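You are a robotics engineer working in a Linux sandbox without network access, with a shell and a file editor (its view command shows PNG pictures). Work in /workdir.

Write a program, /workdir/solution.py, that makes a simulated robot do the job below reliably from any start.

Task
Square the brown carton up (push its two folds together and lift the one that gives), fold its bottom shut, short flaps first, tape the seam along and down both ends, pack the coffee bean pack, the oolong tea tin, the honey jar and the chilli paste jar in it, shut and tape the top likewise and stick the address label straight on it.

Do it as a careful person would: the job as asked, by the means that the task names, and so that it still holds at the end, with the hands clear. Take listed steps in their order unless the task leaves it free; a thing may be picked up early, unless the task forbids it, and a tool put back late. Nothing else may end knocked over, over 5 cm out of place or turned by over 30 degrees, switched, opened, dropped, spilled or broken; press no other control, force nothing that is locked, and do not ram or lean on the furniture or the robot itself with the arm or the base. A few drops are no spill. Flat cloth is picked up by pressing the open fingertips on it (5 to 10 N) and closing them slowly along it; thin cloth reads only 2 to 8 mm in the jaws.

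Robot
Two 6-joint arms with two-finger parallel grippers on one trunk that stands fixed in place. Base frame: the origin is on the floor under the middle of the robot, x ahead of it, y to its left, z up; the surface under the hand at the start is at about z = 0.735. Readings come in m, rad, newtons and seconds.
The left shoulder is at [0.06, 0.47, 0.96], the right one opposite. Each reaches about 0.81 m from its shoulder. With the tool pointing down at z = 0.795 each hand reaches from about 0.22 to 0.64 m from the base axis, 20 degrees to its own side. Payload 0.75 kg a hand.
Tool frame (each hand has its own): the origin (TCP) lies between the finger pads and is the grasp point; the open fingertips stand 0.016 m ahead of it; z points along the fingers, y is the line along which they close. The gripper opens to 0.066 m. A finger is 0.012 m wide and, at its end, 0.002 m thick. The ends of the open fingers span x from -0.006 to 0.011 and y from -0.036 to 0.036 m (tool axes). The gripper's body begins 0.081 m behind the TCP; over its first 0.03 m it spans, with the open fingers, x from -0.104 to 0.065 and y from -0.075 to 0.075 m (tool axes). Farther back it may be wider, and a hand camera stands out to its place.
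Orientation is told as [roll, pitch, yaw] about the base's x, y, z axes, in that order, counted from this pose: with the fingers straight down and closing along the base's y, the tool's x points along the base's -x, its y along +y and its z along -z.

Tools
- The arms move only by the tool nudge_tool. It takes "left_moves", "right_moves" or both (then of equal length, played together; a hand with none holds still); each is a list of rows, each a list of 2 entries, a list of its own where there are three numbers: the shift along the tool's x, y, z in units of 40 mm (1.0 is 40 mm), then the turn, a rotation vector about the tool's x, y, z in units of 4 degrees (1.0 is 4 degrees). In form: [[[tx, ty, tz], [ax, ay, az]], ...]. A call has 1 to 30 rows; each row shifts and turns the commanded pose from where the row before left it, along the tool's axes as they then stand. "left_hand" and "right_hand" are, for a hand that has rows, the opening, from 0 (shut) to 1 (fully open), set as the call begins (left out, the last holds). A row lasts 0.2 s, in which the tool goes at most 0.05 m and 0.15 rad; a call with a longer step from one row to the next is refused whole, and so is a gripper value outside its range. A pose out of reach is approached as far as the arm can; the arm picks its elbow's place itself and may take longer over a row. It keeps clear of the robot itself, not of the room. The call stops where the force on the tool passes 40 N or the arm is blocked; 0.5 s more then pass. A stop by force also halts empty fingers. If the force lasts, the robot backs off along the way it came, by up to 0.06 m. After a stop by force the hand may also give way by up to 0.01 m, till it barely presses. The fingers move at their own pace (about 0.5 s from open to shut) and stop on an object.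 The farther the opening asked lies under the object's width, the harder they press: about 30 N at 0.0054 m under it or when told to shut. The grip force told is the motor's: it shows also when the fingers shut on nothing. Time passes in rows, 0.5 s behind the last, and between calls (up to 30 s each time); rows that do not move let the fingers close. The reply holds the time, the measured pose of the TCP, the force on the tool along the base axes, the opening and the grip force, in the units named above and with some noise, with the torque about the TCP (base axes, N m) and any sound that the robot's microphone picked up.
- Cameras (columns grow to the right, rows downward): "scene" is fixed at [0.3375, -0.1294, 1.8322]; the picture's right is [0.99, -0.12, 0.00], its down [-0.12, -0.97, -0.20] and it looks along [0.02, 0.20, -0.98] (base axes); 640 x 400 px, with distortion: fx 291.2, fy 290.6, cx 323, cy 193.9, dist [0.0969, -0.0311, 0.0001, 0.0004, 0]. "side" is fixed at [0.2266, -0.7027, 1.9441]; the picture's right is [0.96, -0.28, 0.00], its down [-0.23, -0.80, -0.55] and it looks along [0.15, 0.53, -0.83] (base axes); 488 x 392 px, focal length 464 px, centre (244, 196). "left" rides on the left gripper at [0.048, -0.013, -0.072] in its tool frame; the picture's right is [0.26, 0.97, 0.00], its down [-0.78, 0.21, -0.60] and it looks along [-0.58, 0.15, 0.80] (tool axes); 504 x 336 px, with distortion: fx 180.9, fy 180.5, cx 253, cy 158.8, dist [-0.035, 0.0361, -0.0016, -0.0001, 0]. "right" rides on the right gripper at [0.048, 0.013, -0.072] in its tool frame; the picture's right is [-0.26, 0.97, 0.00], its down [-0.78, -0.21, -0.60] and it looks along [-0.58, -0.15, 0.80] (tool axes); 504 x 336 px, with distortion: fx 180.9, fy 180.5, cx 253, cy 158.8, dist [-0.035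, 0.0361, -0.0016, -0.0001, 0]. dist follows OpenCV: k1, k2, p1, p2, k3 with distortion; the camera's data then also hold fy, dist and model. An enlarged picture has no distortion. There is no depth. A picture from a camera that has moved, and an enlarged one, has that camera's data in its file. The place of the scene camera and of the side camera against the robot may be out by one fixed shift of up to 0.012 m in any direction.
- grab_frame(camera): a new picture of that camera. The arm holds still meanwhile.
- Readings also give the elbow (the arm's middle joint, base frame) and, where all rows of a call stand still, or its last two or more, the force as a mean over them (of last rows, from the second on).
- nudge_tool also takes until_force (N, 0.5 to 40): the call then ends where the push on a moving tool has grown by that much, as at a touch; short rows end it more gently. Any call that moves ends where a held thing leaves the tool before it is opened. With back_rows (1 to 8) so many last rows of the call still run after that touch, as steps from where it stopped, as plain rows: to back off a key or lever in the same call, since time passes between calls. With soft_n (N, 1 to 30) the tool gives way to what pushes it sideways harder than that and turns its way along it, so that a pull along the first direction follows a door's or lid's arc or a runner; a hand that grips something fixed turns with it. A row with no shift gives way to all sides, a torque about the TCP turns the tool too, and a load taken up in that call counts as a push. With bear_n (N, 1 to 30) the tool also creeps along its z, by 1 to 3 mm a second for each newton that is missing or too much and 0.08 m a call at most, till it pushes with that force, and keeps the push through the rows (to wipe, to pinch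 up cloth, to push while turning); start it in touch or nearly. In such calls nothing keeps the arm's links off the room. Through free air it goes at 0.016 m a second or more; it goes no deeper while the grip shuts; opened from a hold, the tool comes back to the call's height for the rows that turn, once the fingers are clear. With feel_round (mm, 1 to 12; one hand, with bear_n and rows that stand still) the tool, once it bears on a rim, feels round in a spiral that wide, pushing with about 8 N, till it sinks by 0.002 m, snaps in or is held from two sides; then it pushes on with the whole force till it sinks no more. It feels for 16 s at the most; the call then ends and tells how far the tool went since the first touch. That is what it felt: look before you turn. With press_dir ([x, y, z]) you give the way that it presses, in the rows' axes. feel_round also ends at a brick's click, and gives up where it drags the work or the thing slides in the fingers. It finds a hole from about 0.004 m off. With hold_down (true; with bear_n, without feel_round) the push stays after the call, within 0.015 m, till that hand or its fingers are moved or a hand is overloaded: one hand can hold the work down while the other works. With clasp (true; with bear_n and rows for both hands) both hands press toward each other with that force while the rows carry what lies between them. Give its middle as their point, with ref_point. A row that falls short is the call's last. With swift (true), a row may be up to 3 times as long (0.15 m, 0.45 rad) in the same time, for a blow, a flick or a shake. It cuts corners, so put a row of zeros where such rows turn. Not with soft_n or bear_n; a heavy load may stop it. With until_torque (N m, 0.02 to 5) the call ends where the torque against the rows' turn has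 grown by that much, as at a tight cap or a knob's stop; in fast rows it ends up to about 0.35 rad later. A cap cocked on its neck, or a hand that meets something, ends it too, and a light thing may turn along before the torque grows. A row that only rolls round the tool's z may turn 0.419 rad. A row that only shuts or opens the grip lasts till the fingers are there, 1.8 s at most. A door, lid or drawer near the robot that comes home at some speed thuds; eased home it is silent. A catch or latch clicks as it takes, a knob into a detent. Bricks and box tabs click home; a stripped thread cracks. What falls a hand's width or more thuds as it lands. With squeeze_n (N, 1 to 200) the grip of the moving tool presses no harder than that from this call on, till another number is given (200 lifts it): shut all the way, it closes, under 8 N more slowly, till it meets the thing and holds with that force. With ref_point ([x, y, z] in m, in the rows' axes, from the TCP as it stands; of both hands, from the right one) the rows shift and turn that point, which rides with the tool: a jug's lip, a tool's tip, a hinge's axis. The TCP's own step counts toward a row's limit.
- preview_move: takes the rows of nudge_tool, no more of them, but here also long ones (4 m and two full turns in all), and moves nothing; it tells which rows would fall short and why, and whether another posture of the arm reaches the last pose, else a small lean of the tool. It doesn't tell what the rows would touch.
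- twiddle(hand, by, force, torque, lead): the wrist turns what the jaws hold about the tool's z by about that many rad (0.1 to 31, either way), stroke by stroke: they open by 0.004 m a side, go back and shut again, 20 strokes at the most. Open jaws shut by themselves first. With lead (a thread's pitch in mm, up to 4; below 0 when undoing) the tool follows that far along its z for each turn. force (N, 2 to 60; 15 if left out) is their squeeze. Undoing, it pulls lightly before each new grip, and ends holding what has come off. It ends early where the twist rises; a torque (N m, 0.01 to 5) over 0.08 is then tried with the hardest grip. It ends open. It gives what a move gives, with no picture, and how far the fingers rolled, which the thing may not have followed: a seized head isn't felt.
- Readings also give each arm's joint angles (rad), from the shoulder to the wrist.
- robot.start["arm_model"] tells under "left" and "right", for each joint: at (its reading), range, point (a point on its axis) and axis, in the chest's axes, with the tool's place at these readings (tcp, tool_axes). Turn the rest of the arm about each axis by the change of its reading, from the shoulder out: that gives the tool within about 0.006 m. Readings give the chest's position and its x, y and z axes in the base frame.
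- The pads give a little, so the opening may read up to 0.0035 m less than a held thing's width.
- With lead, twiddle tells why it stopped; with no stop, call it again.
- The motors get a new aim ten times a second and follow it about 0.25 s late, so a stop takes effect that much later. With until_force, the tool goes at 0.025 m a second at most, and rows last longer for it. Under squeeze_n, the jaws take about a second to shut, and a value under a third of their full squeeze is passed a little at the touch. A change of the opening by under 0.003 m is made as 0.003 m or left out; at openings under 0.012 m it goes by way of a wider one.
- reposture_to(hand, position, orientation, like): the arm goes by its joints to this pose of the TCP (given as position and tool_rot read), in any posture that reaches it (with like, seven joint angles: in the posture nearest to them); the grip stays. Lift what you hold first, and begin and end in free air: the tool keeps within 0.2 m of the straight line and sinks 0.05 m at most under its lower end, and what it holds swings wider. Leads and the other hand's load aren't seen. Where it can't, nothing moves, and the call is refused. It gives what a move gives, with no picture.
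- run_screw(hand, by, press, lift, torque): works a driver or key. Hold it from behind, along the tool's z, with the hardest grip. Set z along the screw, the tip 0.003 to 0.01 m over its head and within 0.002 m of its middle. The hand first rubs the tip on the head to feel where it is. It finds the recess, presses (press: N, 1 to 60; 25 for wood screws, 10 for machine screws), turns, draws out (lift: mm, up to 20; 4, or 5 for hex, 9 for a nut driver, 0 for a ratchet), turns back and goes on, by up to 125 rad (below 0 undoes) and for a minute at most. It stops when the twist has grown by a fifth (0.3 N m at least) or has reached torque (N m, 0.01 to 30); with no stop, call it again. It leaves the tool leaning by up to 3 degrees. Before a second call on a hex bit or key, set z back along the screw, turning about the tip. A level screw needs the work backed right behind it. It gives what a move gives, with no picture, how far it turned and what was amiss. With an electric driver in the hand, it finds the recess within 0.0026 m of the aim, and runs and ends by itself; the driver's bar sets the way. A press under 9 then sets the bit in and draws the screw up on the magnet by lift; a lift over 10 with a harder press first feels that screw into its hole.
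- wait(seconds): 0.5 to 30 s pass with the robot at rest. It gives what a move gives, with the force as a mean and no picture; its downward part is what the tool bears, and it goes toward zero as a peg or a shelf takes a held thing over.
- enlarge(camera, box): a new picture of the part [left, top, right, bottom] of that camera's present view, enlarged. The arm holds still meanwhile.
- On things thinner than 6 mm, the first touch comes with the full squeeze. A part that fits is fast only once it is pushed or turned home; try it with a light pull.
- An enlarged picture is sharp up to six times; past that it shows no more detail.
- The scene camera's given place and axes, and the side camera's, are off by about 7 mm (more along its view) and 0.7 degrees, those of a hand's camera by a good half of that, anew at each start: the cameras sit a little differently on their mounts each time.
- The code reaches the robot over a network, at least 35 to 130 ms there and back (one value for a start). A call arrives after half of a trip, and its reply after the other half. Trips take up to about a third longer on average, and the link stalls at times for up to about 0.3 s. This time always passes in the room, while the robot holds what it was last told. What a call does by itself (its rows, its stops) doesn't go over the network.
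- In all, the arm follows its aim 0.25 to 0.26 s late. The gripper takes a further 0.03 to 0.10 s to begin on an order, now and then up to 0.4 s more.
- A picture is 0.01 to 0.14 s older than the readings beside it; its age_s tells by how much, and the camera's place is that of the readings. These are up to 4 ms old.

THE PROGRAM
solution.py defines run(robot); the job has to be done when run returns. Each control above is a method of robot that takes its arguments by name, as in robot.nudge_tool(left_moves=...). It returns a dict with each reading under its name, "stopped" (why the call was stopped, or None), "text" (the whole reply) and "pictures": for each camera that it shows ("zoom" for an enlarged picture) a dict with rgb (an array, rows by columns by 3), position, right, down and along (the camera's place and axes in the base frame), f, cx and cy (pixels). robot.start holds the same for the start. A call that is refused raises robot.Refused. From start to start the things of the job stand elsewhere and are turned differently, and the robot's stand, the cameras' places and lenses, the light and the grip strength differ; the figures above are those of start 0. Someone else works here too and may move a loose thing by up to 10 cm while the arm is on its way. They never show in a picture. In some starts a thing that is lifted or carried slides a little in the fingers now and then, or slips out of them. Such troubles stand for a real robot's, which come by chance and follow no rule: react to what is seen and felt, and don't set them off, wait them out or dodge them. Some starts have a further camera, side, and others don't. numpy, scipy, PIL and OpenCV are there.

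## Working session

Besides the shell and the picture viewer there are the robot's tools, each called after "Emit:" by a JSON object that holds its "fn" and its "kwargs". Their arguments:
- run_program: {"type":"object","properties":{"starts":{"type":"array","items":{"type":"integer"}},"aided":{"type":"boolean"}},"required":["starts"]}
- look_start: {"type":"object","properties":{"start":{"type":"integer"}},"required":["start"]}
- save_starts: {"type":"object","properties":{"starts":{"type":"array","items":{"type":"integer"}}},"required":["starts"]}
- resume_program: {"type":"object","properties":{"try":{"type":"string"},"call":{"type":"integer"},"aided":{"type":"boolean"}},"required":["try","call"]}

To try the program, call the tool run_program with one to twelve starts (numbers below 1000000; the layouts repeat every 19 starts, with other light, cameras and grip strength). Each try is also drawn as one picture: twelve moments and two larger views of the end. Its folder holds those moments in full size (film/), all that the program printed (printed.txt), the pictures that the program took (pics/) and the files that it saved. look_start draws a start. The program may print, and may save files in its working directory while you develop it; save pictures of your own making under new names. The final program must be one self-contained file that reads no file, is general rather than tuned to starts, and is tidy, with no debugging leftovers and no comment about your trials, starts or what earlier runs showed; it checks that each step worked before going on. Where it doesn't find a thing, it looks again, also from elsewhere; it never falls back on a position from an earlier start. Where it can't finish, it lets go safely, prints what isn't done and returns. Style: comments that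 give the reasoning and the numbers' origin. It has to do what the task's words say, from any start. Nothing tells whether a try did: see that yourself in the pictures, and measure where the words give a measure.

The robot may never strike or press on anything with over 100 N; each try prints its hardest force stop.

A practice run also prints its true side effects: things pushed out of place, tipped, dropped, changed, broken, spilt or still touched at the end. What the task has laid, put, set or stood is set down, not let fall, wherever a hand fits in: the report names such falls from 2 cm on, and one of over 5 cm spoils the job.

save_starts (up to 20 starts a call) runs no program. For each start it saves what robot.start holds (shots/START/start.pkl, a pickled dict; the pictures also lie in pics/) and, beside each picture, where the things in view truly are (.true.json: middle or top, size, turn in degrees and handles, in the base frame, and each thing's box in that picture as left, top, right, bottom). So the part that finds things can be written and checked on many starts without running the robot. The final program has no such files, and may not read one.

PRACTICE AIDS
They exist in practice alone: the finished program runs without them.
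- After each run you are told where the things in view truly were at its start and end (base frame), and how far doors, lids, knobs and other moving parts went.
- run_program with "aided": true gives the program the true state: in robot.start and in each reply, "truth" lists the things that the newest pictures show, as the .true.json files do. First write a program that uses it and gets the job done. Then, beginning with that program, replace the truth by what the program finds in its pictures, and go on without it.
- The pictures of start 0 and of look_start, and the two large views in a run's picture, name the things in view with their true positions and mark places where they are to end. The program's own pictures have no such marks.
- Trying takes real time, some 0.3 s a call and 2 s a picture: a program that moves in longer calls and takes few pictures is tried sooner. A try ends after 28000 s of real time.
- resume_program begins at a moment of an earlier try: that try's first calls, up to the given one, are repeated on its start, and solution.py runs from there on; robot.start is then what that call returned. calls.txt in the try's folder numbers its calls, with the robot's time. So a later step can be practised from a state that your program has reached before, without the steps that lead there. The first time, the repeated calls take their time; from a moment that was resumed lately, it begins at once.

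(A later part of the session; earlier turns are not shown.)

```bash
cd /workdir && cat src/a_math.py src/b_rig.py
```

```text
from functools import partial
from itertools import product
from typing import NamedTuple

import cv2
import numpy as np
from scipy.optimize import least_squares
from scipy.spatial.transform import Rotation

# ------------------------------------------------------------------ geometry
# A pose is a pair (position, rotation matrix); the matrix's columns are the frame's axes in the base frame.

X, Y, Z = np.eye(3)
DEG = np.pi / 180
TABLE = 0.735                       # height of the table top, as the task gives it
DOWN = np.diag([-1.0, 1.0, -1.0])   # the tool's axes at roll = pitch = yaw = 0
BASE = np.zeros(3), np.eye(3)


class Trouble(Exception):
    """A step cannot go on; the text says why."""


def vec(*values):
    return np.array(values, float)


def norm(v):
    return float(np.linalg.norm(v))


def unit(v):
    return np.asarray(v, float) / norm(v)


def rot_x(a):
    c, s = np.cos(a), np.sin(a)
    return np.array([[1, 0, 0], [0, c, -s], [0, s, c]])


def rot_y(a):
    c, s = np.cos(a), np.sin(a)
    return np.array([[c, 0, s], [0, 1, 0], [-s, 0, c]])


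def rot_z(a):
    c, s = np.cos(a), np.sin(a)
    return np.array([[c, -s, 0], [s, c, 0], [0, 0, 1]])


def rot(v):
    """Rotation matrix of a rotation vector."""
    return cv2.Rodrigues(np.asarray(v, float))[0]


def rotvec(m):
    return Rotation.from_matrix(m).as_rotvec()


def wrap(a, period=2 * np.pi):
    return (a + period / 2) % period - period / 2


def heading(v):
    return float(np.arctan2(v[1], v[0]))


def axes_zy(z, y):
    """Tool axes with the fingers along z and closing as nearly along y as that allows."""
    z = unit(z)
    y = unit(y - z * (y @ z))
    return np.c_[np.cross(y, z), y, z]


def axes_zx(z, x):
    """Tool axes with the fingers along z and the camera's side as nearly toward x as that allows."""
    return axes_zy(z, np.cross(z, x))


def compose(a, b):
    return a[0] + a[1] @ b[0], a[1] @ b[1]


def place(pose, point):
    """Where a point that is given in a pose's frame lies."""
    return pose[0] + pose[1] @ point


def posed(axes, point, at):
    """The pose with these axes that has its own `point` at the place `at`."""
    return at - axes @ point, axes


def invert(a):
    return -a[1].T @ a[0], a[1].T


def between(a, b, t):
    return a[0] + (b[0] - a[0]) * t, a[1] @ rot(rotvec(a[1].T @ b[1]) * t)


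def shifted(pose, d):
    return pose[0] + d, pose[1]


def as_pose(six):
    return six[:3], rot(six[3:6])


def apart(a, b):
    """Distance and angle between two poses."""
    return norm(a[0] - b[0]), norm(rotvec(a[1].T @ b[1]))


def nudged(pose, change):
    """A pose that is shifted on the table by change[:2] and turned there by change[2]."""
    return pose[0] + vec(*change[:2], 0), rot_z(change[2]) @ pose[1]


def placed(pose, points):
    return pose[0] + points @ pose[1].T


def directions(vectors):
    return vectors / np.linalg.norm(vectors, axis=-1, keepdims=True)


def block(centre, half):
    """The corners of a box."""
    return centre + np.array(list(product((-1, 1), repeat=3))) * half


def circle(centre, radius, count=24):
    """Points on a level circle."""
    angles = np.arange(count) * 2 * np.pi / count
    return centre + radius * np.c_[np.cos(angles), np.sin(angles), 0 * angles]


# ---------------------------------------------------------------- kinematics
# Link lengths, shoulder places and joint ranges are those of robot.start["arm_model"]. Its third joint is fixed and
# left out, and the left arm's yaw and roll joints count the other way round.

HANDS = ("left", "right")
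SIGN = {"left": -1, "right": 1}
SHOULDER = {"left": vec(0.06, 0.47, 0.96), "right": vec(0.06, -0.47, 0.96)}
UPPER_ARM, UPPER_ARM_CRANK = np.hypot(0.3, 0.06), np.arctan2(0.06, 0.3)
FOREARM, WRIST_TO_TCP = 0.3, 0.2
JOINT_LOW = vec(-3.054, -1.815, 0.035, -3.054, -1.832, -3.054)
JOINT_HIGH = vec(3.054, 1.221, 3.106, 3.054, 2.199, 3.054)
FLANGE = np.array([[0, 0, 1.0], [0, 1, 0], [-1, 0, 0]])
TIP = 0.016                         # the fingertips stand this far ahead of the TCP


def other_hand(hand):
    return "right" if hand == "left" else "left"


def links(hand, q):
    """Elbow, wrist centre and tool pose at the joint angles q."""
    s = SIGN[hand]
    base = rot_z(s * q[0])
    elbow = SHOULDER[hand] + base @ vec(np.sin(q[1] + UPPER_ARM_CRANK), 0, np.cos(q[1] + UPPER_ARM_CRANK)) * UPPER_ARM
    fore = base @ rot_y(q[1] + q[2] - np.pi / 2)
    wrist = elbow + fore[:, 0] * FOREARM
    tool = fore @ rot_x(s * q[3]) @ rot_y(q[4]) @ rot_x(s * q[5]) @ FLANGE
    return elbow, wrist, (wrist + tool[:, 2] * WRIST_TO_TCP, tool)


def forward(hand, q):
    return links(hand, q)[2]


def postures(hand, pose):
    """The two elbow-up sets of joint angles that give the pose (wrist bent either way); none if out of reach."""
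    s = SIGN[hand]
    w = pose[0] - pose[1][:, 2] * WRIST_TO_TCP - SHOULDER[hand]
    d = norm(w)
    if not 0.05 < d < UPPER_ARM + FOREARM - 1e-4:
        return []
    yaw = heading(w)
    lift = np.arctan2(np.hypot(w[0], w[1]), w[2]) - np.arccos((UPPER_ARM**2 + d * d - FOREARM**2) / (2 * UPPER_ARM * d))
    bend = np.pi - np.arccos((UPPER_ARM**2 + FOREARM**2 - d * d) / (2 * UPPER_ARM * FOREARM))
    m = (rot_z(yaw) @ rot_y(lift + bend - np.pi / 2)).T @ pose[1] @ FLANGE.T
    return [vec(s * yaw, lift - UPPER_ARM_CRANK, bend + UPPER_ARM_CRANK, s * np.arctan2(k * m[1, 0], -k * m[2, 0]),
                k * np.arccos(np.clip(m[0, 0], -1, 1)), s * np.arctan2(k * m[0, 1], k * m[0, 2])) for k in (1, -1)]


def slack(q):
    """How far (rad) a posture is from the joints' ends, the stretched elbow and the straight (singular) wrist."""
    return float(min((q - JOINT_LOW).min(), (JOINT_HIGH - q).min(), q[2] - 0.36, abs(q[4]) - 0.1))


# -------------------------------------------------------------------- motion

# The soft joints come to rest short of their command: by their friction, against the way they last moved, and by
# their sag. Both are added to the command beforehand. The figures are command minus reading in free moves; at the
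# shoulder they grow with the lever (m) on which the arm's weight hangs.
FRICTION = vec(0.15, 0.5, 0.4, 0.1, 0.2, 0.1) * DEG
SAG = vec(0, 0, 0.2, 0, 0, 0) * DEG
FRICTION_PER_LEVER = vec(0, 1.4, 0, 0, 0, 0) * DEG
SAG_PER_LEVER = vec(0, 2.2, 0, 0, 0, 0) * DEG
STIFFNESS = vec(170, 140, 240, 52, 140, 13)     # N m/rad: the motors' torque over command minus reading
MAX_OPENING = 0.066
POINT = vec(0, 0, TIP)

# For planning, a hand is a set of balls [x, y, z, radius] in tool axes, after the task's figures and the hand cameras'
# pictures: one finger (counted from its pad), then the rail, the two camera housings, the motor and the wrist.
FINGER_BALLS = np.array([[0, 0.002, 0.012, 0.005], [0, 0.004, 0, 0.008], [0, 0.009, -0.02, 0.014],
                         [0, 0.014, -0.045, 0.02], [0, 0.016, -0.065, 0.022]])
HAND_BALLS = np.array([[0, y, -0.088, 0.026] for y in (-0.054, -0.018, 0.018, 0.054)] + [
    [0.05, 0, -0.08, 0.022], [-0.045, 0, -0.115, 0.025], [-0.082, 0, -0.125, 0.032],
    [0, 0, -0.125, 0.04], [0, 0, -0.165, 0.036], [0, 0, -0.2, 0.04]])
NO_BALLS = np.zeros((0, 4))


def hand_balls(opening):
    finger = FINGER_BALLS + vec(0, opening / 2, 0, 0)
    return np.r_[finger, finger * vec(1, -1, 1, 1), HAND_BALLS]


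def balls_at(pose, balls):
    return np.c_[pose[0] + balls[:, :3] @ pose[1].T, balls[:, 3]]


def ball_gap(a, b):
    return float((np.linalg.norm(a[:, None, :3] - b[None, :, :3], axis=2) - a[:, None, 3] - b[None, :, 3]).min())


class Room:
    """The things to keep clear of, by name. Each is a list of boxes: (pose, half sizes, radius of the upright edges)."""

    def __init__(self):
        self.things = {}
        self.put("table", BASE, (vec(0.6, 0, TABLE - 0.2), vec(0.8, 1.5, 0.2)))
        self.put("platform", BASE, (vec(-0.08, 0, 0.8), vec(0.25, 0.7, 0.08)))      # the plate that bears the arms
        self.put("mast", BASE, (vec(-0.2, 0, 1.2), vec(0.1, 0.2, 0.5)))

    def put(self, name, pose, *boxes):
        """Each box is (centre, half sizes) or (centre, half sizes, radius) in the frame of the pose."""
        self.things[name] = [((place(pose, centre), pose[1]), half, sum(radius)) for centre, half, *radius in boxes]

    def remove(self, *names):
        for name in names:
            self.things.pop(name, None)

    def gaps(self, balls, skip=()):
        """For balls of any array shape: the distance of each from the nearest thing."""
        out = np.inf
        for name, boxes in self.things.items():
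            for (centre, axes), half, radius in boxes if name not in skip else ():
                d = np.abs((balls[..., :3] - centre) @ axes) - half + vec(radius, radius, 0)
                beside = np.linalg.norm(np.maximum(d[..., :2], 0), axis=-1) + np.minimum(d[..., :2].max(-1), 0) - radius
                inside = np.minimum(np.maximum(beside, d[..., 2]), 0)
                out = np.minimum(out, np.hypot(np.maximum(beside, 0), np.maximum(d[..., 2], 0)) + inside)
        return out - balls[..., 3]

    def corners(self, *names):
        return [placed(pose, block(0, half)) for name in names for pose, half, _ in self.things.get(name, ())]


class Arm:
    """What is known of one arm. True joint angles are the readings plus `offset`."""

    def __init__(self, hand, reading):
        self.hand = hand
        self.offset = np.zeros(6)
        self.base = np.zeros(3)         # by how much the shoulder stands off its given place
        self.trim = np.zeros((6, 2))    # for each joint: the bias and the friction that it shows beyond the figures
        self.doubt = np.tile(np.diag([0.4 * DEG, 0.15 * DEG]) ** 2, (6, 1, 1))     # and their covariance
        self.load = NO_BALLS            # what the hand carries
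        self.restart(reading)

    def restart(self, reading):
        """At the start and after a stop the robot's commanded pose is the measured one."""
        self.goal = reading             # the joint readings that are aimed at
        self.command = forward(self.hand, reading)      # copy of the robot's commanded pose, from which its rows count
        self.way = np.zeros(6)          # -1..1 for each joint: the side of its friction that it leans on
        self.doubt[:, 0, 0] += (0.3 * DEG) ** 2

    def aim(self, q):
        """Makes q the goal and returns the pose to command for it."""
        self.way = np.clip(self.way + np.clip((q - self.goal) / (0.06 * DEG), -1, 1), -1, 1)
        self.doubt[:, 0, 0] += (0.07 * DEG) ** 2 * np.abs(q - self.goal).max() / DEG / 3
        self.goal = q
        elbow, wrist, (tcp, _) = links(self.hand, q)
        lever = (0.5 * elbow + 0.5 * wrist + 0.25 * tcp - 1.25 * SHOULDER[self.hand]) @ rot_z(SIGN[self.hand] * q[0])[:, 0]
        friction = FRICTION + FRICTION_PER_LEVER * lever + self.trim[:, 1]
        return forward(self.hand, q + friction * self.way - SAG - SAG_PER_LEVER * lever + self.trim[:, 0])

    def learn(self, reading, before):
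        """A Kalman step on the trim, from the joints that were sliding in a free move or fell short of their goal."""
        for j, miss in enumerate(np.clip(self.goal - reading, -1.5 * DEG, 1.5 * DEG)):
            way = self.way[j]
            if abs(way) == 1 and (miss * way > 0 or (reading[j] - before[j]) * way > 0.2 * DEG):
                seen = self.doubt[j] @ vec(1, way)
                gain = seen / (seen @ vec(1, way) + (0.12 * DEG) ** 2)
                self.trim[j] += gain * miss
                self.doubt[j] += np.diag([(0.08 * DEG) ** 2, 0]) - np.outer(gain, seen)

    def tool(self, q):
        """The true pose of the tool at the joint readings q."""
        return shifted(forward(self.hand, q + self.offset), self.base)

    def postures(self, pose):
        return [q - self.offset for q in postures(self.hand, shifted(pose, -self.base))]

    def solve(self, pose, near):
        """Joint readings for a true pose, in the posture nearest to `near`; None if there is none."""
        return min(self.postures(pose), key=lambda q: np.abs(q - near).sum(), default=None)

    def track(self, poses, start):
        """Joint readings along closely spaced poses; None where the arm cannot follow them without a jump."""
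        out = []
        for pose in poses:
            q = self.solve(pose, start)
            if q is None or slack(q) < 0.04 or np.abs(q - start).max() > 0.7:
                return None
            out.append(q)
            start = q
        return out

    @staticmethod
    def sweep(start, end):
        """Closely spaced joint readings from start to end, each joint turning its own way.

        Rows tell only the tool's pose, which does not fix the forearm's roll while the wrist is straight. So that roll
        waits there, the hand's roll standing in for it, and the straight wrist itself is stepped over in one row."""
        track = np.linspace(start, end, 400)
        share = np.cumsum(np.clip(np.abs(track[:, 4]) - 0.1, 0.001, 0.4))
        late = start[3] + (end[3] - start[3]) * (share - share[0]) / (share[-1] - share[0]) - track[:, 3]
        track += np.outer(late, vec(0, 0, 0, 1, 0, -1))
        kept = [start]
        for q in track[np.abs(track[:, 4]) > 0.045]:
            if np.abs(q - kept[-1]).max() > 0.085 or abs(q[4]) < 0.05 < abs(kept[-1][4]) or q[4] * kept[-1][4] < 0:
                kept.append(q)
        return np.array(kept[1:] + [end])

    def balls(self, q, opening):
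        """Hand, load and forearm at the joint readings q."""
        elbow, wrist, tool = links(self.hand, q + self.offset)
        forearm = [[*(wrist + (elbow - wrist) * t), 0.04] for t in (0.2, 0.4, 0.6, 0.8, 1.0)]
        return np.r_[balls_at(tool, np.r_[hand_balls(opening), self.load]), forearm] + [*self.base, 0]


class Rig:
    """Moves both arms in true coordinates and keeps the newest readings."""

    def __init__(self, robot):
        self.robot = robot
        self.room = Room()
        self.reading = robot.start
        self.arms = {hand: Arm(hand, self.joints(hand)) for hand in HANDS}
        self.before = {hand: self.joints(hand) for hand in HANDS}      # the joints before the last call

    def joints(self, hand):
        """The joint readings, made to agree with the TCP's position, which is read five times as finely."""
        q = np.delete(vec(*self.reading[hand + "_joint angles"]), 2)
        near = [p for p in postures(hand, (vec(*self.reading[hand + "_position"]), forward(hand, q)[1]))
                if np.abs(p - q).max() < 2 * DEG]
        return near[0] if near else q

    def pose(self, hand):
        """Where the tool truly is."""
        return self.arms[hand].tool(self.joints(hand))

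    def goal(self, hand):
        """Where the tool was last sent."""
        return self.arms[hand].tool(self.arms[hand].goal)

    def width(self, hand):
        return self.reading[hand + "_width"]

    def force(self, hand):
        return vec(*self.reading[hand + "_ft_force"])

    def send(self, commands, opening=None, **options):
        """Plays commanded poses as rows, 30 to a call. Returns False if the robot stopped or fell short."""
        commands = self.sample(commands, 0.048, 0.145, {hand: self.arms[hand].command for hand in commands})
        count = len(next(iter(commands.values())))
        for first in range(0, count, 30):
            call = dict(options)
            for hand, poses in commands.items():
                arm, rows = self.arms[hand], []
                for pose in poses[first:first + 30]:
                    shift, turn = compose(invert(arm.command), pose)
                    rows.append([(shift / 0.04).tolist(), (rotvec(turn) / (4 * DEG)).tolist()])
                    arm.command = pose
                call[hand + "_moves"] = rows
                if opening and hand in opening:
                    call[hand + "_hand"] = float(np.clip(opening[hand] / MAX_OPENING, 0, 1))
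            self.before.update({hand: self.joints(hand) for hand in commands})
            self.reading = self.robot.nudge_tool(**call)
            log_move(self, commands)  # DEV
            if self.reading["stopped"] or "out of reach" in self.reading["text"]:
                for hand in commands:
                    self.arms[hand].restart(self.joints(hand))
                return False
        return True

    def follow(self, tracks, opening=None, **options):
        """Plays tracks of joint readings."""
        return self.send({hand: [self.arms[hand].aim(q) for q in track] for hand, track in tracks.items()},
                         opening, **options)

    def sample(self, routes, step, turn, starts=None):
        """Cuts routes (lists of poses, equally long for both hands) into steps that the hands take together."""
        out = {hand: [starts[hand] if starts else self.goal(hand)] for hand in routes}
        for i in range(len(next(iter(routes.values())))):
            legs = {hand: (out[hand][-1], route[i]) for hand, route in routes.items()}
            n = int(np.ceil(max(max(norm(b[0] - a[0]) / step, norm(rotvec(a[1].T @ b[1])) / turn, 0.5)
                                for a, b in legs.values())))
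            for hand, (a, b) in legs.items():
                out[hand] += [between(a, b, (k + 1) / n) for k in range(n)]
        return {hand: poses[1:] for hand, poses in out.items()}

    def plan(self, hand, route, step=0.03, turn=0.15):
        """The track of joint readings along a route, or None. Of two wrist postures with slack, the nearer is taken."""
        arm = self.arms[hand]
        poses = route[:1] + self.sample({hand: route[1:]}, step, turn, {hand: route[0]})[hand]
        tracks = [arm.track(poses, q) for q in arm.postures(route[0])]
        return max((t for t in tracks if t), default=None,
                   key=lambda t: min(0.3, *map(slack, t)) - 0.02 * np.abs(t[0] - arm.goal).sum())

    def move(self, routes, step=0.025, turn=0.11, opening=None, **options):
        """Takes one or both tools in straight lines through the given poses; step and turn are per 0.2 s row."""
        routes = {hand: route if isinstance(route, list) else [route] for hand, route in routes.items()}
        tracks = {}
        for hand, poses in self.sample(routes, step, turn).items():
            tracks[hand] = self.arms[hand].track(poses, self.arms[hand].goal)
            if tracks[hand] is None:
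                raise Trouble(f"the {hand} arm cannot reach along the way it needs")
        return self.follow(tracks, opening, **options)

    def swivel(self, shifts):
        """Makes small level shifts with the first joint alone: the tools slide sideways too, but keep their height."""
        tracks = {}
        for hand, shift in shifts.items():
            per_radian = SIGN[hand] * np.cross(Z, self.goal(hand)[0] - SHOULDER[hand]) @ unit(shift)
            tracks[hand] = [self.arms[hand].goal + np.eye(6)[0] * t * norm(shift) / per_radian for t in (0.25, 0.5, 0.75, 1)]
        return self.follow(tracks)

    def pressing(self, hand, pose, force):
        """The pose to aim at so that the fingertips, which are held at `pose`, push with that force."""
        q = self.arms[hand].solve(pose, self.arms[hand].goal)
        if q is None:
            return pose
        tips = np.array([place(forward(hand, q + change), POINT) for change in np.eye(7, 6) * 1e-4])
        levers = (tips[:6] - tips[6]) / 1e-4
        return shifted(pose, levers @ force / STIFFNESS @ levers)

    def miss(self, hand, point=POINT):
        """From where that point of the tool was sent to where it is."""
        return place(self.pose(hand), point) - place(self.goal(hand), point)

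    def settle(self, *hands, point=POINT, within=0.0015, rounds=4):
        """In free air: learns from what is left between goal and reading, and works it off at that point of the tool.

        A hand that still misses by 4 mm leans on something. What it has learnt is then dropped, and False returned."""
        trims = {hand: self.arms[hand].trim.copy() for hand in hands}
        for left in range(rounds, -1, -1):
            tracks = {}
            for hand in hands:
                arm, q = self.arms[hand], self.joints(hand)
                arm.learn(q, self.before[hand])
                self.before[hand] = q
                if left and (np.abs(self.miss(hand, point)) > within).any():
                    miss = arm.goal - q
                    arm.way = np.where(np.abs(miss) > 0.07 * DEG, np.sign(miss), 0.5 * arm.way)
                    tracks[hand] = [arm.goal] * 2
            if not tracks or not self.follow(tracks):
                break
            hands = tuple(tracks)
        held = [hand for hand in trims if norm(self.miss(hand, point)) > 0.004]
        for hand in held:
            self.arms[hand].trim = trims[hand]
        return not held

    def grip(self, opening, rows=3, **options):
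        """Sets the openings (m) while the arms stand still."""
        return self.send({hand: [self.arms[hand].command] * rows for hand in opening}, opening, **options)

    def swing(self, hand, q, point=None):
        """Goes evenly by the joints to the joint readings q: unlike a straight move, this can pass the straight wrist.

        With a `point` of the tool, the first three joints bend the way so that this point goes straight."""
        arm = self.arms[hand]
        for _ in range(3):
            track = arm.sweep(arm.goal, q)
            if point is not None:
                line = np.linspace(place(arm.tool(arm.goal), point), place(arm.tool(q), point), len(track) + 1)
                for p, target in zip(track, line[1:]):
                    p[:3] = least_squares(lambda x: place(arm.tool(np.r_[x, p[3:]]), point) - target, p[:3]).x
            if self.follow({hand: track}) and np.abs(self.joints(hand) - q).max() < 0.3:
                return
            # Rows tell only the tool's pose: the robot has stalled at the straight wrist, or has bent it the other way.
            pose = arm.aim(q)
            try:
                self.reading = self.robot.reposture_to(
                    hand=hand, position=pose[0].tolist(), like=np.insert(q, 2, 0.0).tolist(),
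                    orientation=Rotation.from_matrix(pose[1] @ DOWN).as_euler("xyz").tolist())
                log_move(self, [hand], 'reposture')  # DEV
                if not self.reading["stopped"] and np.abs(self.joints(hand) - q).max() < 0.3:
                    arm.command = pose
                    return
                arm.restart(self.joints(hand))
            except self.robot.Refused as e:
                P("   REFUSED reposture", hand, q, self.joints(hand), e)  # DEV
                arm.goal = self.joints(hand)
        raise Trouble(f"the {hand} arm does not get into the posture it needs")

    # ------------------------------------------------------------ planning

    def gaps(self, hand, track, skip=(), opening=None):
        """For each posture of a track: how far the arm is from the room's things and, unless skipped, the other arm."""
        opening = self.width(hand) if opening is None else opening
        balls = np.array([self.arms[hand].balls(q, opening) for q in track])
        gaps = self.room.gaps(balls, skip).min(axis=1)
        other = other_hand(hand)
        if other not in skip:
            there = self.arms[other].balls(self.arms[other].goal, self.width(other))
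            gaps = np.minimum(gaps, [ball_gap(b, there) for b in balls])
        return gaps

    def merit(self, hand, route, skip=(), opening=None):
        """(merit, track) of a route. 1 is 0.22 rad of slack and 12 mm of room or more; under 0 it does not work."""
        track = self.plan(hand, route)
        if track is None:
            return -9.0, None
        return min(min(map(slack, track)) / 0.22, self.gaps(hand, track, skip, opening).min() / 0.012, 1.0), track

    def choose(self, options, routes_of, what, skip=(), opening=None, least=-0.4):
        """The first option whose routes ({hand: poses}) have full merit, else the best; with its routes and tracks."""
        best = least, None
        for option in options:
            routes, tracks, worst = routes_of(option), {}, 1.0
            for hand, route in routes.items():
                if worst > best[0]:
                    merit, tracks[hand] = self.merit(hand, route, tuple(skip) + tuple(routes), opening)
                    worst = min(worst, merit)
            if worst > best[0]:
                best = worst, (option, routes, tracks)
            if worst == 1.0:
                break
        log_choice(what, best)  # DEV
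        if best[1] is None:
            raise Trouble(f"there is no room or reach to {what}")
        return best[1]

    def travel(self, hand, q, skip=()):
        """Takes a hand through free air to the joint readings q: straight if it can, else by the joints and round."""
        arm = self.arms[hand]
        start, end = self.goal(hand), arm.tool(q)
        ends = self.gaps(hand, [arm.goal, q], skip)

        def margin(track):
            # 30 mm of room are wanted, less near an end that has less itself.
            at = np.array([arm.tool(p)[0] for p in track])
            wanted = np.minimum(0.03, np.minimum(ends[0] + 0.3 * np.linalg.norm(at - start[0], axis=1),
                                                 ends[1] + 0.3 * np.linalg.norm(at - end[0], axis=1)))
            return (self.gaps(hand, track, skip) - wanted).min()

        line = arm.track(self.sample({hand: [end]}, 0.035, 0.12)[hand], arm.goal)
        if line and np.abs(line[-1] - q).max() < 0.01 and min(map(slack, line)) > min(0.2, slack(q), slack(arm.goal)) - 0.02 \
                and margin(line) > -0.004 and self.follow({hand: line}):
            return
        best = -0.02, None
        for stops in self.detours(hand, q):
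            legs = zip([arm.goal] + stops, stops)
            value = margin([p for a, b in legs for p in arm.sweep(a, b)])
            if value > best[0]:
                best = value, stops
            if value > -0.004:
                break
        if best[1] is None:
            raise Trouble(f"the {hand} arm finds no free way")
        for stop in best[1]:
            self.swing(hand, stop)

    def detours(self, hand, q):
        """Lists of stops that end at q, the short ones first: none, then over the start, over the end and over both."""
        arm = self.arms[hand]

        def over(p):
            pose = arm.tool(p)
            home = unit((SHOULDER[hand] - pose[0]) * vec(1, 1, 0))
            found = [arm.solve(shifted(pose, Z * up + home * back), p)
                     for up, back in ((0.08, 0), (0.08, 0.08), (0.16, 0.05), (0.16, 0.15), (0.25, 0.15), (0.04, 0.2))]
            return [f for f in found if f is not None and slack(f) > 0.04]

        first, last = over(arm.goal), over(q)
        ways = [[q]] + [[p, q] for p in first + last] + [[a, b, q] for a in first for b in last]
        return sorted(ways, key=lambda way: len(way) + np.abs(np.diff([arm.goal] + way, axis=0))[:, :3].sum())

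    def enter(self, options, routes_of, what, skip=(), opening=None):
        """Chooses among routes and takes the hands to their first poses; returns the option and its routes."""
        option, routes, tracks = self.choose(options, routes_of, what, skip, opening)
        if opening is not None and any(abs(self.width(hand) - opening) > 0.004 for hand in routes):
            self.grip({hand: opening for hand in routes}, rows=1)
        for hand, track in tracks.items():
            self.travel(hand, track[0])
        return option, routes
```

```bash
cd /workdir && sed -n 1,400p src/d_steps.py
```

```text
# --------------------------------------------------------------------- steps

SIDE = {"left": 1, "right": -1}
ROLLS = ((1, 1), (-1, -1), (1, -1), (-1, 1))
GUN_GRASP = vec(-0.073, -0.026, 0.004), rot_z(np.pi) @ DOWN
GUN_BALLS = np.array([[0.027 * np.cos(a), 0.027 * np.sin(a), 0, 0.027] for a in np.arange(8) * np.pi / 4]
                     + [[u, -0.026, 0, 0.022] for u in (-0.11, -0.145, -0.175)]
                     + [[0.07, -0.035, 0, 0.025], [0.1, -0.055, 0, 0.022]])
FINGER_ENDS = np.array([[x, y, TIP] for x in (-0.006, 0.007) for y in (-0.035, -0.033, 0.033, 0.035)])
LEFT_CORNER = vec(-0.005, 0.033, TIP)
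# wall angle; left hand: height, roll, tilt, swing, lean
AT_FOLD = np.array([(20, 0, -12, 28, 45, 0), (30, 0.003, -8, 28, 60, 4), (45, 0.005, 0, 22, 85, 18),
                    (60, 0.005, 0, 10, 90, 28), (75, 0.005, 0, 0, 90, 35), (88, 0.005, 0, 0, 90, 40)])
ALONG = 0, -0.03, 0.03
FORK = 0.04


def left_at_fold(along, angle, gap, least=0.0):
    low, roll, tilt, swing, lean = (np.interp(angle, AT_FOLD[:, 0], column) for column in AT_FOLD.T[1:])
    across = rot_z(-swing * DEG) @ -Y
    axes = rot_x(-lean * DEG) @ axes_zy(across * np.tan(tilt * DEG) - Z, -across) @ rot_y(roll * DEG)
    return posed(axes, LEFT_CORNER, vec(along, gap, max(low, least) - ((FINGER_ENDS - LEFT_CORNER) @ axes[2]).min()))


def outer_tip(roll):
    return vec(0, -0.033 * roll, TIP)


def right_fold(along, angle, reach=0.15):
    return vec(along, -0.22, CARD) + rot_x(-angle * DEG) @ -Y * reach


def right_at_fold(along, angle, gap, roll):
    return posed(axes_zx(Y * np.tan(15 * DEG) - Z, -X * roll), outer_tip(roll), right_fold(along, angle, 0.152 + gap))


def astride(along, angle, gap, roll, tilt, pitch):
    axes = rot_y(-pitch * DEG) @ axes_zx(Y * np.tan(tilt * DEG) - Z, -X * roll)
    fold = right_fold(along, angle)
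    edge = fold + rot_x(-angle * DEG) @ -Z * CARD
    z = fold[2] + CARD - FORK * axes[2, 1] * roll + 0.006 * abs(axes[2, 0])
    slope = min(-axes[1, 2] / axes[2, 2], 1 / np.tan(angle * DEG))
    return posed(axes, vec(0, -FORK / 2 * roll, TIP), vec(along, edge[1] + max(edge[2] - z, 0) * slope - gap, z))


def aimed(head, dip, roll):
    return axes_zx(rot_z(head * DEG) @ rot_y(dip * DEG) @ X, roll * Z)


def tip_at(frame, axes, at):
    return compose(frame, posed(axes, POINT, at))


def drawn_back(pose, distance):
    return shifted(pose, -pose[1][:, 2] * distance)


def flap_push(top, out, head, along, roll, angles, steepest=50):
    return [tip_at(top, aimed(head, np.clip(28 + a / 4, 28, steepest), roll),
                   on_flap(out, a, 0.06 - 0.008 * np.clip(a / 90, 0, 1)) + along) for a in angles]


def by_hand(stops):
    """Routes out of a list of stops, each a pose for both hands."""
    return {hand: [stop[hand] for stop in stops] for hand in HANDS}


class Job:
    def __init__(self, rig, eyes):
        self.rig, self.eyes = rig, eyes

    def begin(self, name, options, routes_of, what, opening, skip=()):
        """Looks at a thing and takes the hands to the start of the best of its routes: anew, if it has moved by then."""
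        for _ in range(4):
            pose = self.eyes.look(name)
            option, routes = self.rig.enter(options, partial(routes_of, pose), what, (name, *skip), opening)
            if not self.eyes.moved(name):
                self.rig.settle(*routes, rounds=3)
                return pose, option, routes
        raise Trouble(f"the {name} does not stay in its place")

    def play(self, routes, first, last=None, **how):
        return self.rig.move({hand: route[first:last] for hand, route in routes.items()}, **how)

    def park(self, *hands):
        """Takes hands out to their own side, where they hide nothing from the scene camera."""
        rig = self.rig
        for hand in hands:
            side = SIDE[hand]
            rig.enter((0.8, 0, 1.6), lambda yaw: {hand: [(vec(0.14, 0.7 * side, 1.12), rot_z(yaw * side) @ DOWN)] * 2}, "park")

    def get_ready(self):
        """Calibrates arms and cameras against each other, and finds the things."""
        rig, cameras = self.rig, self.eyes.cameras
        # Until then the hands' places are some centimetres in doubt: they keep over all that stands on the table.
        rig.room.put("all", BASE, (vec(0.6, 0, 0.78), vec(0.6, 1, 0.05)), (vec(0.8, 0, 0.87), vec(0.17, 0.8, 0.17)),
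                     (vec(0.8, 0.8, 1), vec(0.31, 0.29, 1)))
        self.park(*HANDS)
        table, heights = self.eyes.take_stock()
        looks = []
        for hand in HANDS:
            for q in cameras.POSTURES:
                if rig.gaps(hand, [q], HANDS)[0] > 0.015:
                    rig.travel(hand, q)
                    looks.append((hand, *cameras.from_hand(hand), rig.arms[hand].way.copy()))
            self.park(hand)
        sights, left = cameras.calibrate(table, heights, looks)
        if left > 0.4 * DEG or min(sum(sight[0] == hand for sight in sights) for hand in HANDS) < 6:
            raise Trouble("the cameras do not agree on where the arms are")
        rig.room.remove("all")
        self.eyes.take_stock()

    def work_place(self, height, taping=False):
        at = {name: pose[0][1] for name, pose in self.eyes.at.items()}
        clear = max(0.02, at["label"] + 0.4 if height < 0.9 else 0)
        y = clear if taping else min(clear, 0.09, min(at[name] for name in GOODS) - 0.31)
        x = max(0.4, self.eyes.corner[0] + 0.085)
        return vec(x, max(y, at["gun"] + 0.2, x - 0.415), height), np.eye(3)

    # ------------------------------------------------------------ squaring

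    def make_room(self):
        """Slides the flat carton, under two fingertips, to where both hands fit at its folds."""
        rig, eyes = self.rig, self.eyes
        fold = Y * FLAT[1] - Z * FLAT[2], np.eye(3)
        folds = np.array([[x, y, 0, 0] for x in np.linspace(-FLAT[0], FLAT[0], 26) for y in (-FLAT[1], FLAT[1])])
        hands = np.concatenate([balls_at(pose, hand_balls(MAX_OPENING)) for along in ALONG for stop in ((2, 0.006), (30, -0.008))
                                for pose in (compose(fold, left_at_fold(along, *stop)), compose(fold, right_at_fold(along, *stop, 1)))])

        def gaps(flats, balls):
            return rig.room.gaps(np.array([balls_at(flat, balls) for flat in flats]), ("carton", "table"))

        def fit(flats):
            return np.minimum(gaps(flats, hands).reshape(len(flats), len(ALONG), -1).min(2).max(1), 0.012)

        def target(flat):
            changes = np.array(list(product(np.arange(-4, 6) * 0.015, np.arange(-4, 6) * 0.01, np.arange(-6, 7) * 3 * DEG)))
            flats = [nudged(flat, change) for change in changes]
            x, yaw = flat[0][0] + changes[:, 0], heading(flat[1][:, 0]) + changes[:, 2]
            worth = (fit(flats) + np.minimum(gaps(flats, folds).min(1) - 0.005, 0) - np.abs(np.clip(x, max(0.365, eyes.corner[0] + 0.1), 0.47) - x)
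                     - 0.03 * (np.hypot(*changes.T[:2]) + np.abs(x - 0.45) / 2) - 0.005 * (np.abs(changes[:, 2]) + np.abs(yaw)))
            return flats[worth.argmax()]

        def routes_of(_, option):
            dip, rolls = option
            flat = eyes.at["carton"]
            stops = [(flat, 0.04, 0), (flat, 0.006, 0), (flat, -0.001, 3), (to, -0.001, 3), (to, 0.04, 0)]
            return {hand: [rig.pressing(hand, tip_at(BASE, aimed(-55 * side, dip, roll), place(pose, vec(-0.03, 0.15 * side, up + 0.005 - 0.002 * side))), -Z * force)
                           for pose, up, force in stops] for (hand, side), roll in zip(SIDE.items(), rolls)}

        for _ in range(3):
            eyes.look("carton")
            flat = eyes.at["carton"]
            P('   FIT', fit([flat]))  # DEV
            if fit([flat])[0] > 0.008 and flat[0][0] > 0.355:
                return
            to = target(flat)
            if max(apart(flat, to)) < 0.001:
                return
            P('   SLIDE', np.round((to[0] - flat[0]) * 1000), round((heading(to[1][:, 0]) - heading(flat[1][:, 0])) / DEG), fit([to]))  # DEV
            _, _, routes = self.begin("carton", [(82, rolls) for rolls in ROLLS], routes_of, "slide the flat carton", 0, ("table",))
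            self.play(routes, 1, 2, step=0.012)
            self.play(routes, 2, 4, step=0.005)
            self.play(routes, 4, step=0.012)
            eyes.enter("carton", to)
            self.park(*HANDS)

    def square(self):
        for higher in (0, -0.001, 0.0007, 0, -0.001, 0, 0, 0):
            self.eyes.look("carton")
            if self.eyes.carton.skew < 8:
                return
            if self.eyes.carton.skew > 83:
                self.make_room()
                self.squeeze(higher)
            else:
                self.open_out()
            self.park(*HANDS)
        raise Trouble("the carton does not open")

    def squeeze(self, higher):
        rig, eyes = self.rig, self.eyes
        raised = {hand: 0.0 for hand in HANDS}

        def hands(option, angle, gap, up=0.0):
            shift, along, roll = option
            fold = shifted(eyes.carton.left_fold(), -Y * shift * max(angle - 25, 0) / 35)
            poses = left_at_fold(along, angle, gap), right_at_fold(along, angle, min(gap, -0.008) if angle > 40 else gap, roll)
            return {hand: shifted(compose(fold, pose), Z * (raised[hand] + up)) for hand, pose in zip(HANDS, poses)}

        def routes_of(_, option):
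            stops = ((2, 0.008, 0.05), (2, 0.006), (2, -0.007), (20, -0.012), (30, -0.009), (45, -0.004), (60, -0.002),
                     (45, -0.005), (30, -0.005), (20, -0.004), (20, 0.008), (20, 0.01, 0.06))
            return by_hand([hands(option, *stop) for stop in stops])

        _, option, _ = self.begin("carton", list(product((0, 0.03, 0.06, 0.09), ALONG, (1, -1))), routes_of, "squeeze the folds", MAX_OPENING, ("table",))
        points = {"left": LEFT_CORNER, "right": outer_tip(option[2])}

        def span():
            return norm(np.subtract(*(place(rig.pose(hand), points[hand]) for hand in HANDS)))

        def told():  # DEV
            return round(span() * 1000, 1), *[np.round(rig.miss(hand, points[hand]) * 1000, 1) for hand in HANDS], *[np.round(rig.force(hand)) for hand in HANDS]  # DEV

        rig.move(hands(option, 2, 0.007, 0.012), step=0.015)
        rig.settle(*HANDS)
        touch = hands(option, 2, 0.006)
        touch["right"] = shifted(touch["right"], -Z * 0.0078)
        rig.move({hand: shifted(pose, -Z * 0.004) for hand, pose in touch.items()}, step=0.005)
        for hand, more in (("left", 0.0005), ("right", higher)):
            raised[hand] = np.clip(place(rig.pose(hand), points[hand])[2] - place(touch[hand], points[hand])[2], -0.003, 0.003) + more
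        rig.move(hands(option, 2, 0.003), step=0.005)
        for hand in HANDS:
            rig.settle(hand, point=points[hand], within=vec(0.002, 0.0015, 0.0006), rounds=8)
        P('   SET', np.round([raised[hand] * 1000 for hand in HANDS], 1), *told())  # DEV
        rig.swivel({hand: -eyes.carton.top[1][:, 1] * side * 0.01 for hand, side in SIDE.items()})
        flat = span()
        P('   FLAT', *told())  # DEV
        if DRY: flat = 0.37  # DEV
        push, opened = 0.007, False
        while not opened and flat > 0.361 and push < 0.04 and abs(rig.force("right")[1]) < 27:
            push += 0.005
            raised["left"] += 0.001 + np.clip((rig.force("left")[2] - 6) / 3000, -0.002, 0.005)
            if not all(rig.move(hands(option, angle, -push), step=0.008) for angle in (8, 20)):
                break
            P('   PUSH', round(push * 1000), round(raised["left"] * 1000, 1), *told())  # DEV
            opened = flat - span() > 0.0023
            if DRY: opened, flat = True, span() + 0.005  # DEV
        self.eyes.note("20")  # DEV
        raised["left"] = 0.0
        if opened and flat - span() < 0.02:
            routes = routes_of(None, option)
            self.play(routes, 3, 7, step=0.006)
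            self.eyes.note("60")  # DEV
            self.play(routes, 7, step=0.008)
            eyes.expect(**lying_at(eyes.carton.left_fold(), 72))
        else:
            rig.move(by_hand([hands(option, *stop) for stop in ((12, -0.008), (1, -0.005), (2, 0.006), (2, 0.008, 0.05))]), step=0.006)

    def open_out(self):
        rig, eyes = self.rig, self.eyes

        def fold_at(shift):
            return shifted(eyes.carton.left_fold(), Y * (0.004 - shift))

        def together(option, angle, down=-1.0, away=0.0, up=0.0):
            shift, along, roll, tilt, pitch = option
            start = np.clip(90 - eyes.carton.skew, 10, 80)
            angle, steep = max(angle, start), max(start, 42)
            fold = shifted(fold_at(shift * np.clip((angle - steep) / (85 - steep), 0, 1)), Z * up)
            high, slope = np.interp(angle, (22, 42, 60, 90), (0.0055, 0.0095, 0.014, 0.03)), max(angle, 35) * DEG
            left = left_at_fold(along, angle, (CARD - (high - CARD) * np.cos(slope)) / np.sin(slope), high)
            right = astride(along, angle, away, roll, tilt, pitch * min(angle / 90, 1) ** 2)
            spring = Y * np.interp(angle, (start, 99), (0, 4))
            return {"left": rig.pressing("left", compose(fold, left), -spring), "right": rig.pressing("right", compose(fold, right), spring - Z * down)}

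        def alone(option, angle, down, more=0.0):
            shift, along, roll, tilt, pitch = option
            arc = right_fold(0, angle) - right_fold(0, 99) + Y * more - Z * (MAX_OPENING - FORK) / 2 * np.sin(tilt * DEG)
            return rig.pressing("right", compose(fold_at(shift), shifted(astride(along, 99, 0, roll, tilt, pitch), arc)), Y * 2 * (down > 2) - Z * down)

        def back(option, more):
            way = [alone(option, *stop, more) for stop in ((122, 1.5), (110, 1), (98, 0), (90, -1))]
            return way + [shifted(way[-1], Z * 0.045)]

        def routes_of(_, option):
            stops = (0, -1, 0.016, 0.05), (0, -1, 0.016), (0, -1, -0.005), (30, -1, -0.006), (42, 0, -0.003), (56, 0.5), (70, 1.5), (85, 3), (92, 5), (99, 7)
            routes = by_hand([together(option, *stop) for stop in stops])
            routes["left"] += [drawn_back(routes["left"][-1], 0.025), shifted(drawn_back(routes["left"][-1], 0.07), Z * 0.03)]
            routes["right"] += [alone(option, *stop) for stop in ((99, 7), (108, 5), (118, 3.5), (127, 3), (135, 3))] + back(option, 0)
            return routes

        def is_free(shift):
            walls = [[x, y + np.cos(angle * DEG) * r, np.sin(angle * DEG) * r, 0.012] for y, angle in ((0, 43), (-0.22, 100))
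                     for x in np.linspace(-0.13, 0.13, 10) for r in np.linspace(0.03, 0.155, 7)]
            return fold_at(shift)[0][1] > 0.03 and rig.room.gaps(balls_at(fold_at(shift), np.array(walls)), ("carton", "table")).min() > 0

        wanted = eyes.carton.left_fold()[0][1] - 0.11 - self.work_place(1)[0][1]
        shifts = sorted(filter(is_free, np.arange(0, 0.125, 0.015)), key=lambda s: abs(s - wanted)) or [0.06]
        options = [(shift, along, *right) for shift in shifts for along in ALONG for right in ((1, 20, 12), (1, 20, 25), (1, 28, 25), (1, 22, 0), (-1, 22, 25))]
        _, option, routes = self.begin("carton", options, routes_of, "open the carton out", MAX_OPENING, ("table",))
        self.play(routes, 1, 2, step=0.012, opening={"right": FORK})
        rig.settle(*HANDS, point=LEFT_CORNER, within=0.001)
        self.eyes.note("42")  # DEV
        self.play(routes, 2, 3, step=0.006)  # DEV
        self.eyes.note("42")  # DEV
        self.play(routes, 3, 4, step=0.006)  # DEV
        self.eyes.note("42")  # DEV
        self.play(routes, 4, 8, step=0.006)
        self.eyes.note("85")  # DEV
        self.play(routes, 8, 10, step=0.006)
        self.eyes.note("99")  # DEV
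        rig.move({"right": routes["right"][10]}, step=0.003, opening={"right": MAX_OPENING})
        self.eyes.note("42")  # DEV
        rig.move({"left": routes["left"][10:]}, step=0.012)
        eyes.expect(**lying_at(fold_at(option[0]), -5))
        self.park("left")
        self.eyes.note("alone")  # DEV
        if rig.miss("right")[2] < 0.005 and not DRY:
            rig.move({"right": shifted(rig.goal("right"), Z * 0.06)})
            eyes.expect(**lying_at(fold_at(option[0]), 65))
            return
        rig.move({"right": routes["right"][11:15]}, step=0.006)
        more = 0.0
        while rig.pose("right")[0][2] > alone(option, 133, 0)[0][2] and more < 0.04 and not DRY:
            self.eyes.note("137")  # DEV
            more += 0.007
            rig.move({"right": alone(option, 135, 3, more)}, step=0.005)
        P('   MORE', more, round((rig.pose("right")[0][2] - alone(option, 135, 0)[0][2]) * 1000, 1))  # DEV
        self.eyes.note("137")  # DEV
        rig.move({"right": back(option, more)}, step=0.007)
        eyes.expect(**lying_at(fold_at(option[0] - more - 0.01), 3))

    def line_up(self):
        """Pushes the lying carton by its upper flap's edge to where the hands have room between it and the robot."""
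        def plan(top):
            shift = 0.462 - 0.05 * (top[0][1] + LONG) - top[0][0]
            out = -X if shift > -0.03 else X
            return [(out, Y * 0.07), (out, -Y * 0.07)], -heading(top[1][:, 0]), X * (max(shift, 0.004) if shift > -0.03 else shift)

        for _ in range(3):
            self.eyes.look("carton")
            _, askew, shift = plan(self.eyes.carton.lid()[0])
            if 0 < shift[0] < 0.008 and abs(askew) < 7 * DEG:
                return
            self.push(plan)

    # --------------------------------------------------------------- flaps

    def fold_short(self, start=-25):
        def routes_of(top, rolls):
            return {hand: flap_push(top, Y * side, -90 * side, 0, roll, (start, 0, 30, 60, 90, 97, 70, 25), 45)
                    for (hand, side), roll in zip(SIDE.items(), rolls)}

        _, _, routes = self.begin("carton", ROLLS, routes_of, "fold the short flaps", 0)
        self.play(routes, 1, 6, step=0.01)
        self.play(routes, 6, step=0.015)
        self.eyes.expect(upper=(*self.eyes.carton.upper[:2], 46, 46))

    def fold_long(self):
        rig = self.rig

        def fork(angle, roll):
            return posed(aimed(-90, 45, roll), POINT, on_flap(Y, angle, 0.035, 0.006) + X * WIDE)

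        def routes_of(top, rolls):
            right = [tip_at(top, aimed(90, 45, rolls[1]), on_flap(-Y, a, 0.05, 0.006) - X * 0.03) for a in (-10, 36, 66, 93)]
            left = [shifted(fork(-10, rolls[0]), Y * 0.03)] + [fork(a, rolls[0]) for a in (30, 60, 87)]
            return {"left": [compose(top, p) for p in left + [with_flap(X, 40, left[-1])]], "right": right}

        top, rolls, routes = self.begin("carton", ROLLS, routes_of, "take the far flap", 0.025)
        rig.grip({"right": 0}, rows=1)
        self.play(routes, 1, 4, step=0.008)
        rig.settle(*HANDS, rounds=2)
        rig.grip({"left": 0})
        self.eyes.note("forked")  # DEV

        def turned(*angles):
            return [compose(top, with_flap(X, a, fork(87, rolls[0]))) for a in angles]

        rig.move({"left": turned(10, 20, 30, 41)}, step=0.005, turn=0.06)
        rig.move({"right": shifted(rig.goal("right"), top[1] @ vec(-0.01, -0.08, 0.05))}, step=0.015)
        self.eyes.expect(upper=(35, 0, 87, 50))
        self.eyes.note("right off")  # DEV

        def near(option):
            return {"right": flap_push(top, -X, option[0], Y * 0.055, option[1], (-25, 0, 25, 50, 70, 90))}

        _, routes = rig.enter([(head, roll) for head in (50, 60, 40, 70) for roll in (-1, 1)], near, "fold the near flap", ("carton", "left"), 0)
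        rig.settle("right", rounds=3)
        self.play(routes, 1, step=0.008)
        rig.move({"right": shifted(rig.goal("right"), -Z * 0.02)}, step=0.008)
        self.eyes.note("near shut")  # DEV
        rig.move({"left": turned(25, 10)}, step=0.008)
        rig.grip({"left": 0.022}, rows=2)
        rig.move({"left": drawn_back(rig.goal("left"), 0.09)}, step=0.012)
        self.eyes.expect(upper=(15, 90, 90, 90))

        def far(option):
            return {"left": flap_push(top, X, option[0], Y * 0.088, option[1], (-22, 0, 25, 50, 70, 90, 100))}

        _, pushed = rig.enter([(head, roll) for head in (-110, -100, -90, -80) for roll in (-1, 1)], far, "fold the far flap", ("carton", "right"), 0)
        rig.settle("left", rounds=3)
        self.play(pushed, 1, step=0.008)
        self.eyes.note("far shut")  # DEV
        rig.move({"right": routes["right"][:2:-1], "left": pushed["left"][5:2:-1]}, step=0.012)
        rig.move({hand: shifted(rig.goal(hand), Z * 0.05 + Y * side * 0.05) for hand, side in SIDE.items()})
        self.eyes.expect(upper=(48, 48, 60, 60))

    def bend_long(self, start, end, rest):
        """Two fingertips push the long flaps from the angle `start` to `end`; the pushes cancel, so the carton stays."""
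        sense = np.sign(start - end)

        def routes_of(top, option):
            dip, rolls = option
            arc = [(a, 0.06) for a in np.r_[start + 18 * sense, np.linspace(start, end, 5), np.linspace(end, start, 4)[1:3]]]
            return {hand: [shifted(tip_at(top, aimed(-90 * side, dip, roll), on_flap(X * side, a, r, -0.007 * sense) + Y * side * 0.004), Z * up)
                           for (a, r), up in zip([arc[0]] + arc + [arc[-1]], [0.045] + [0] * len(arc) + [0.06])]
```

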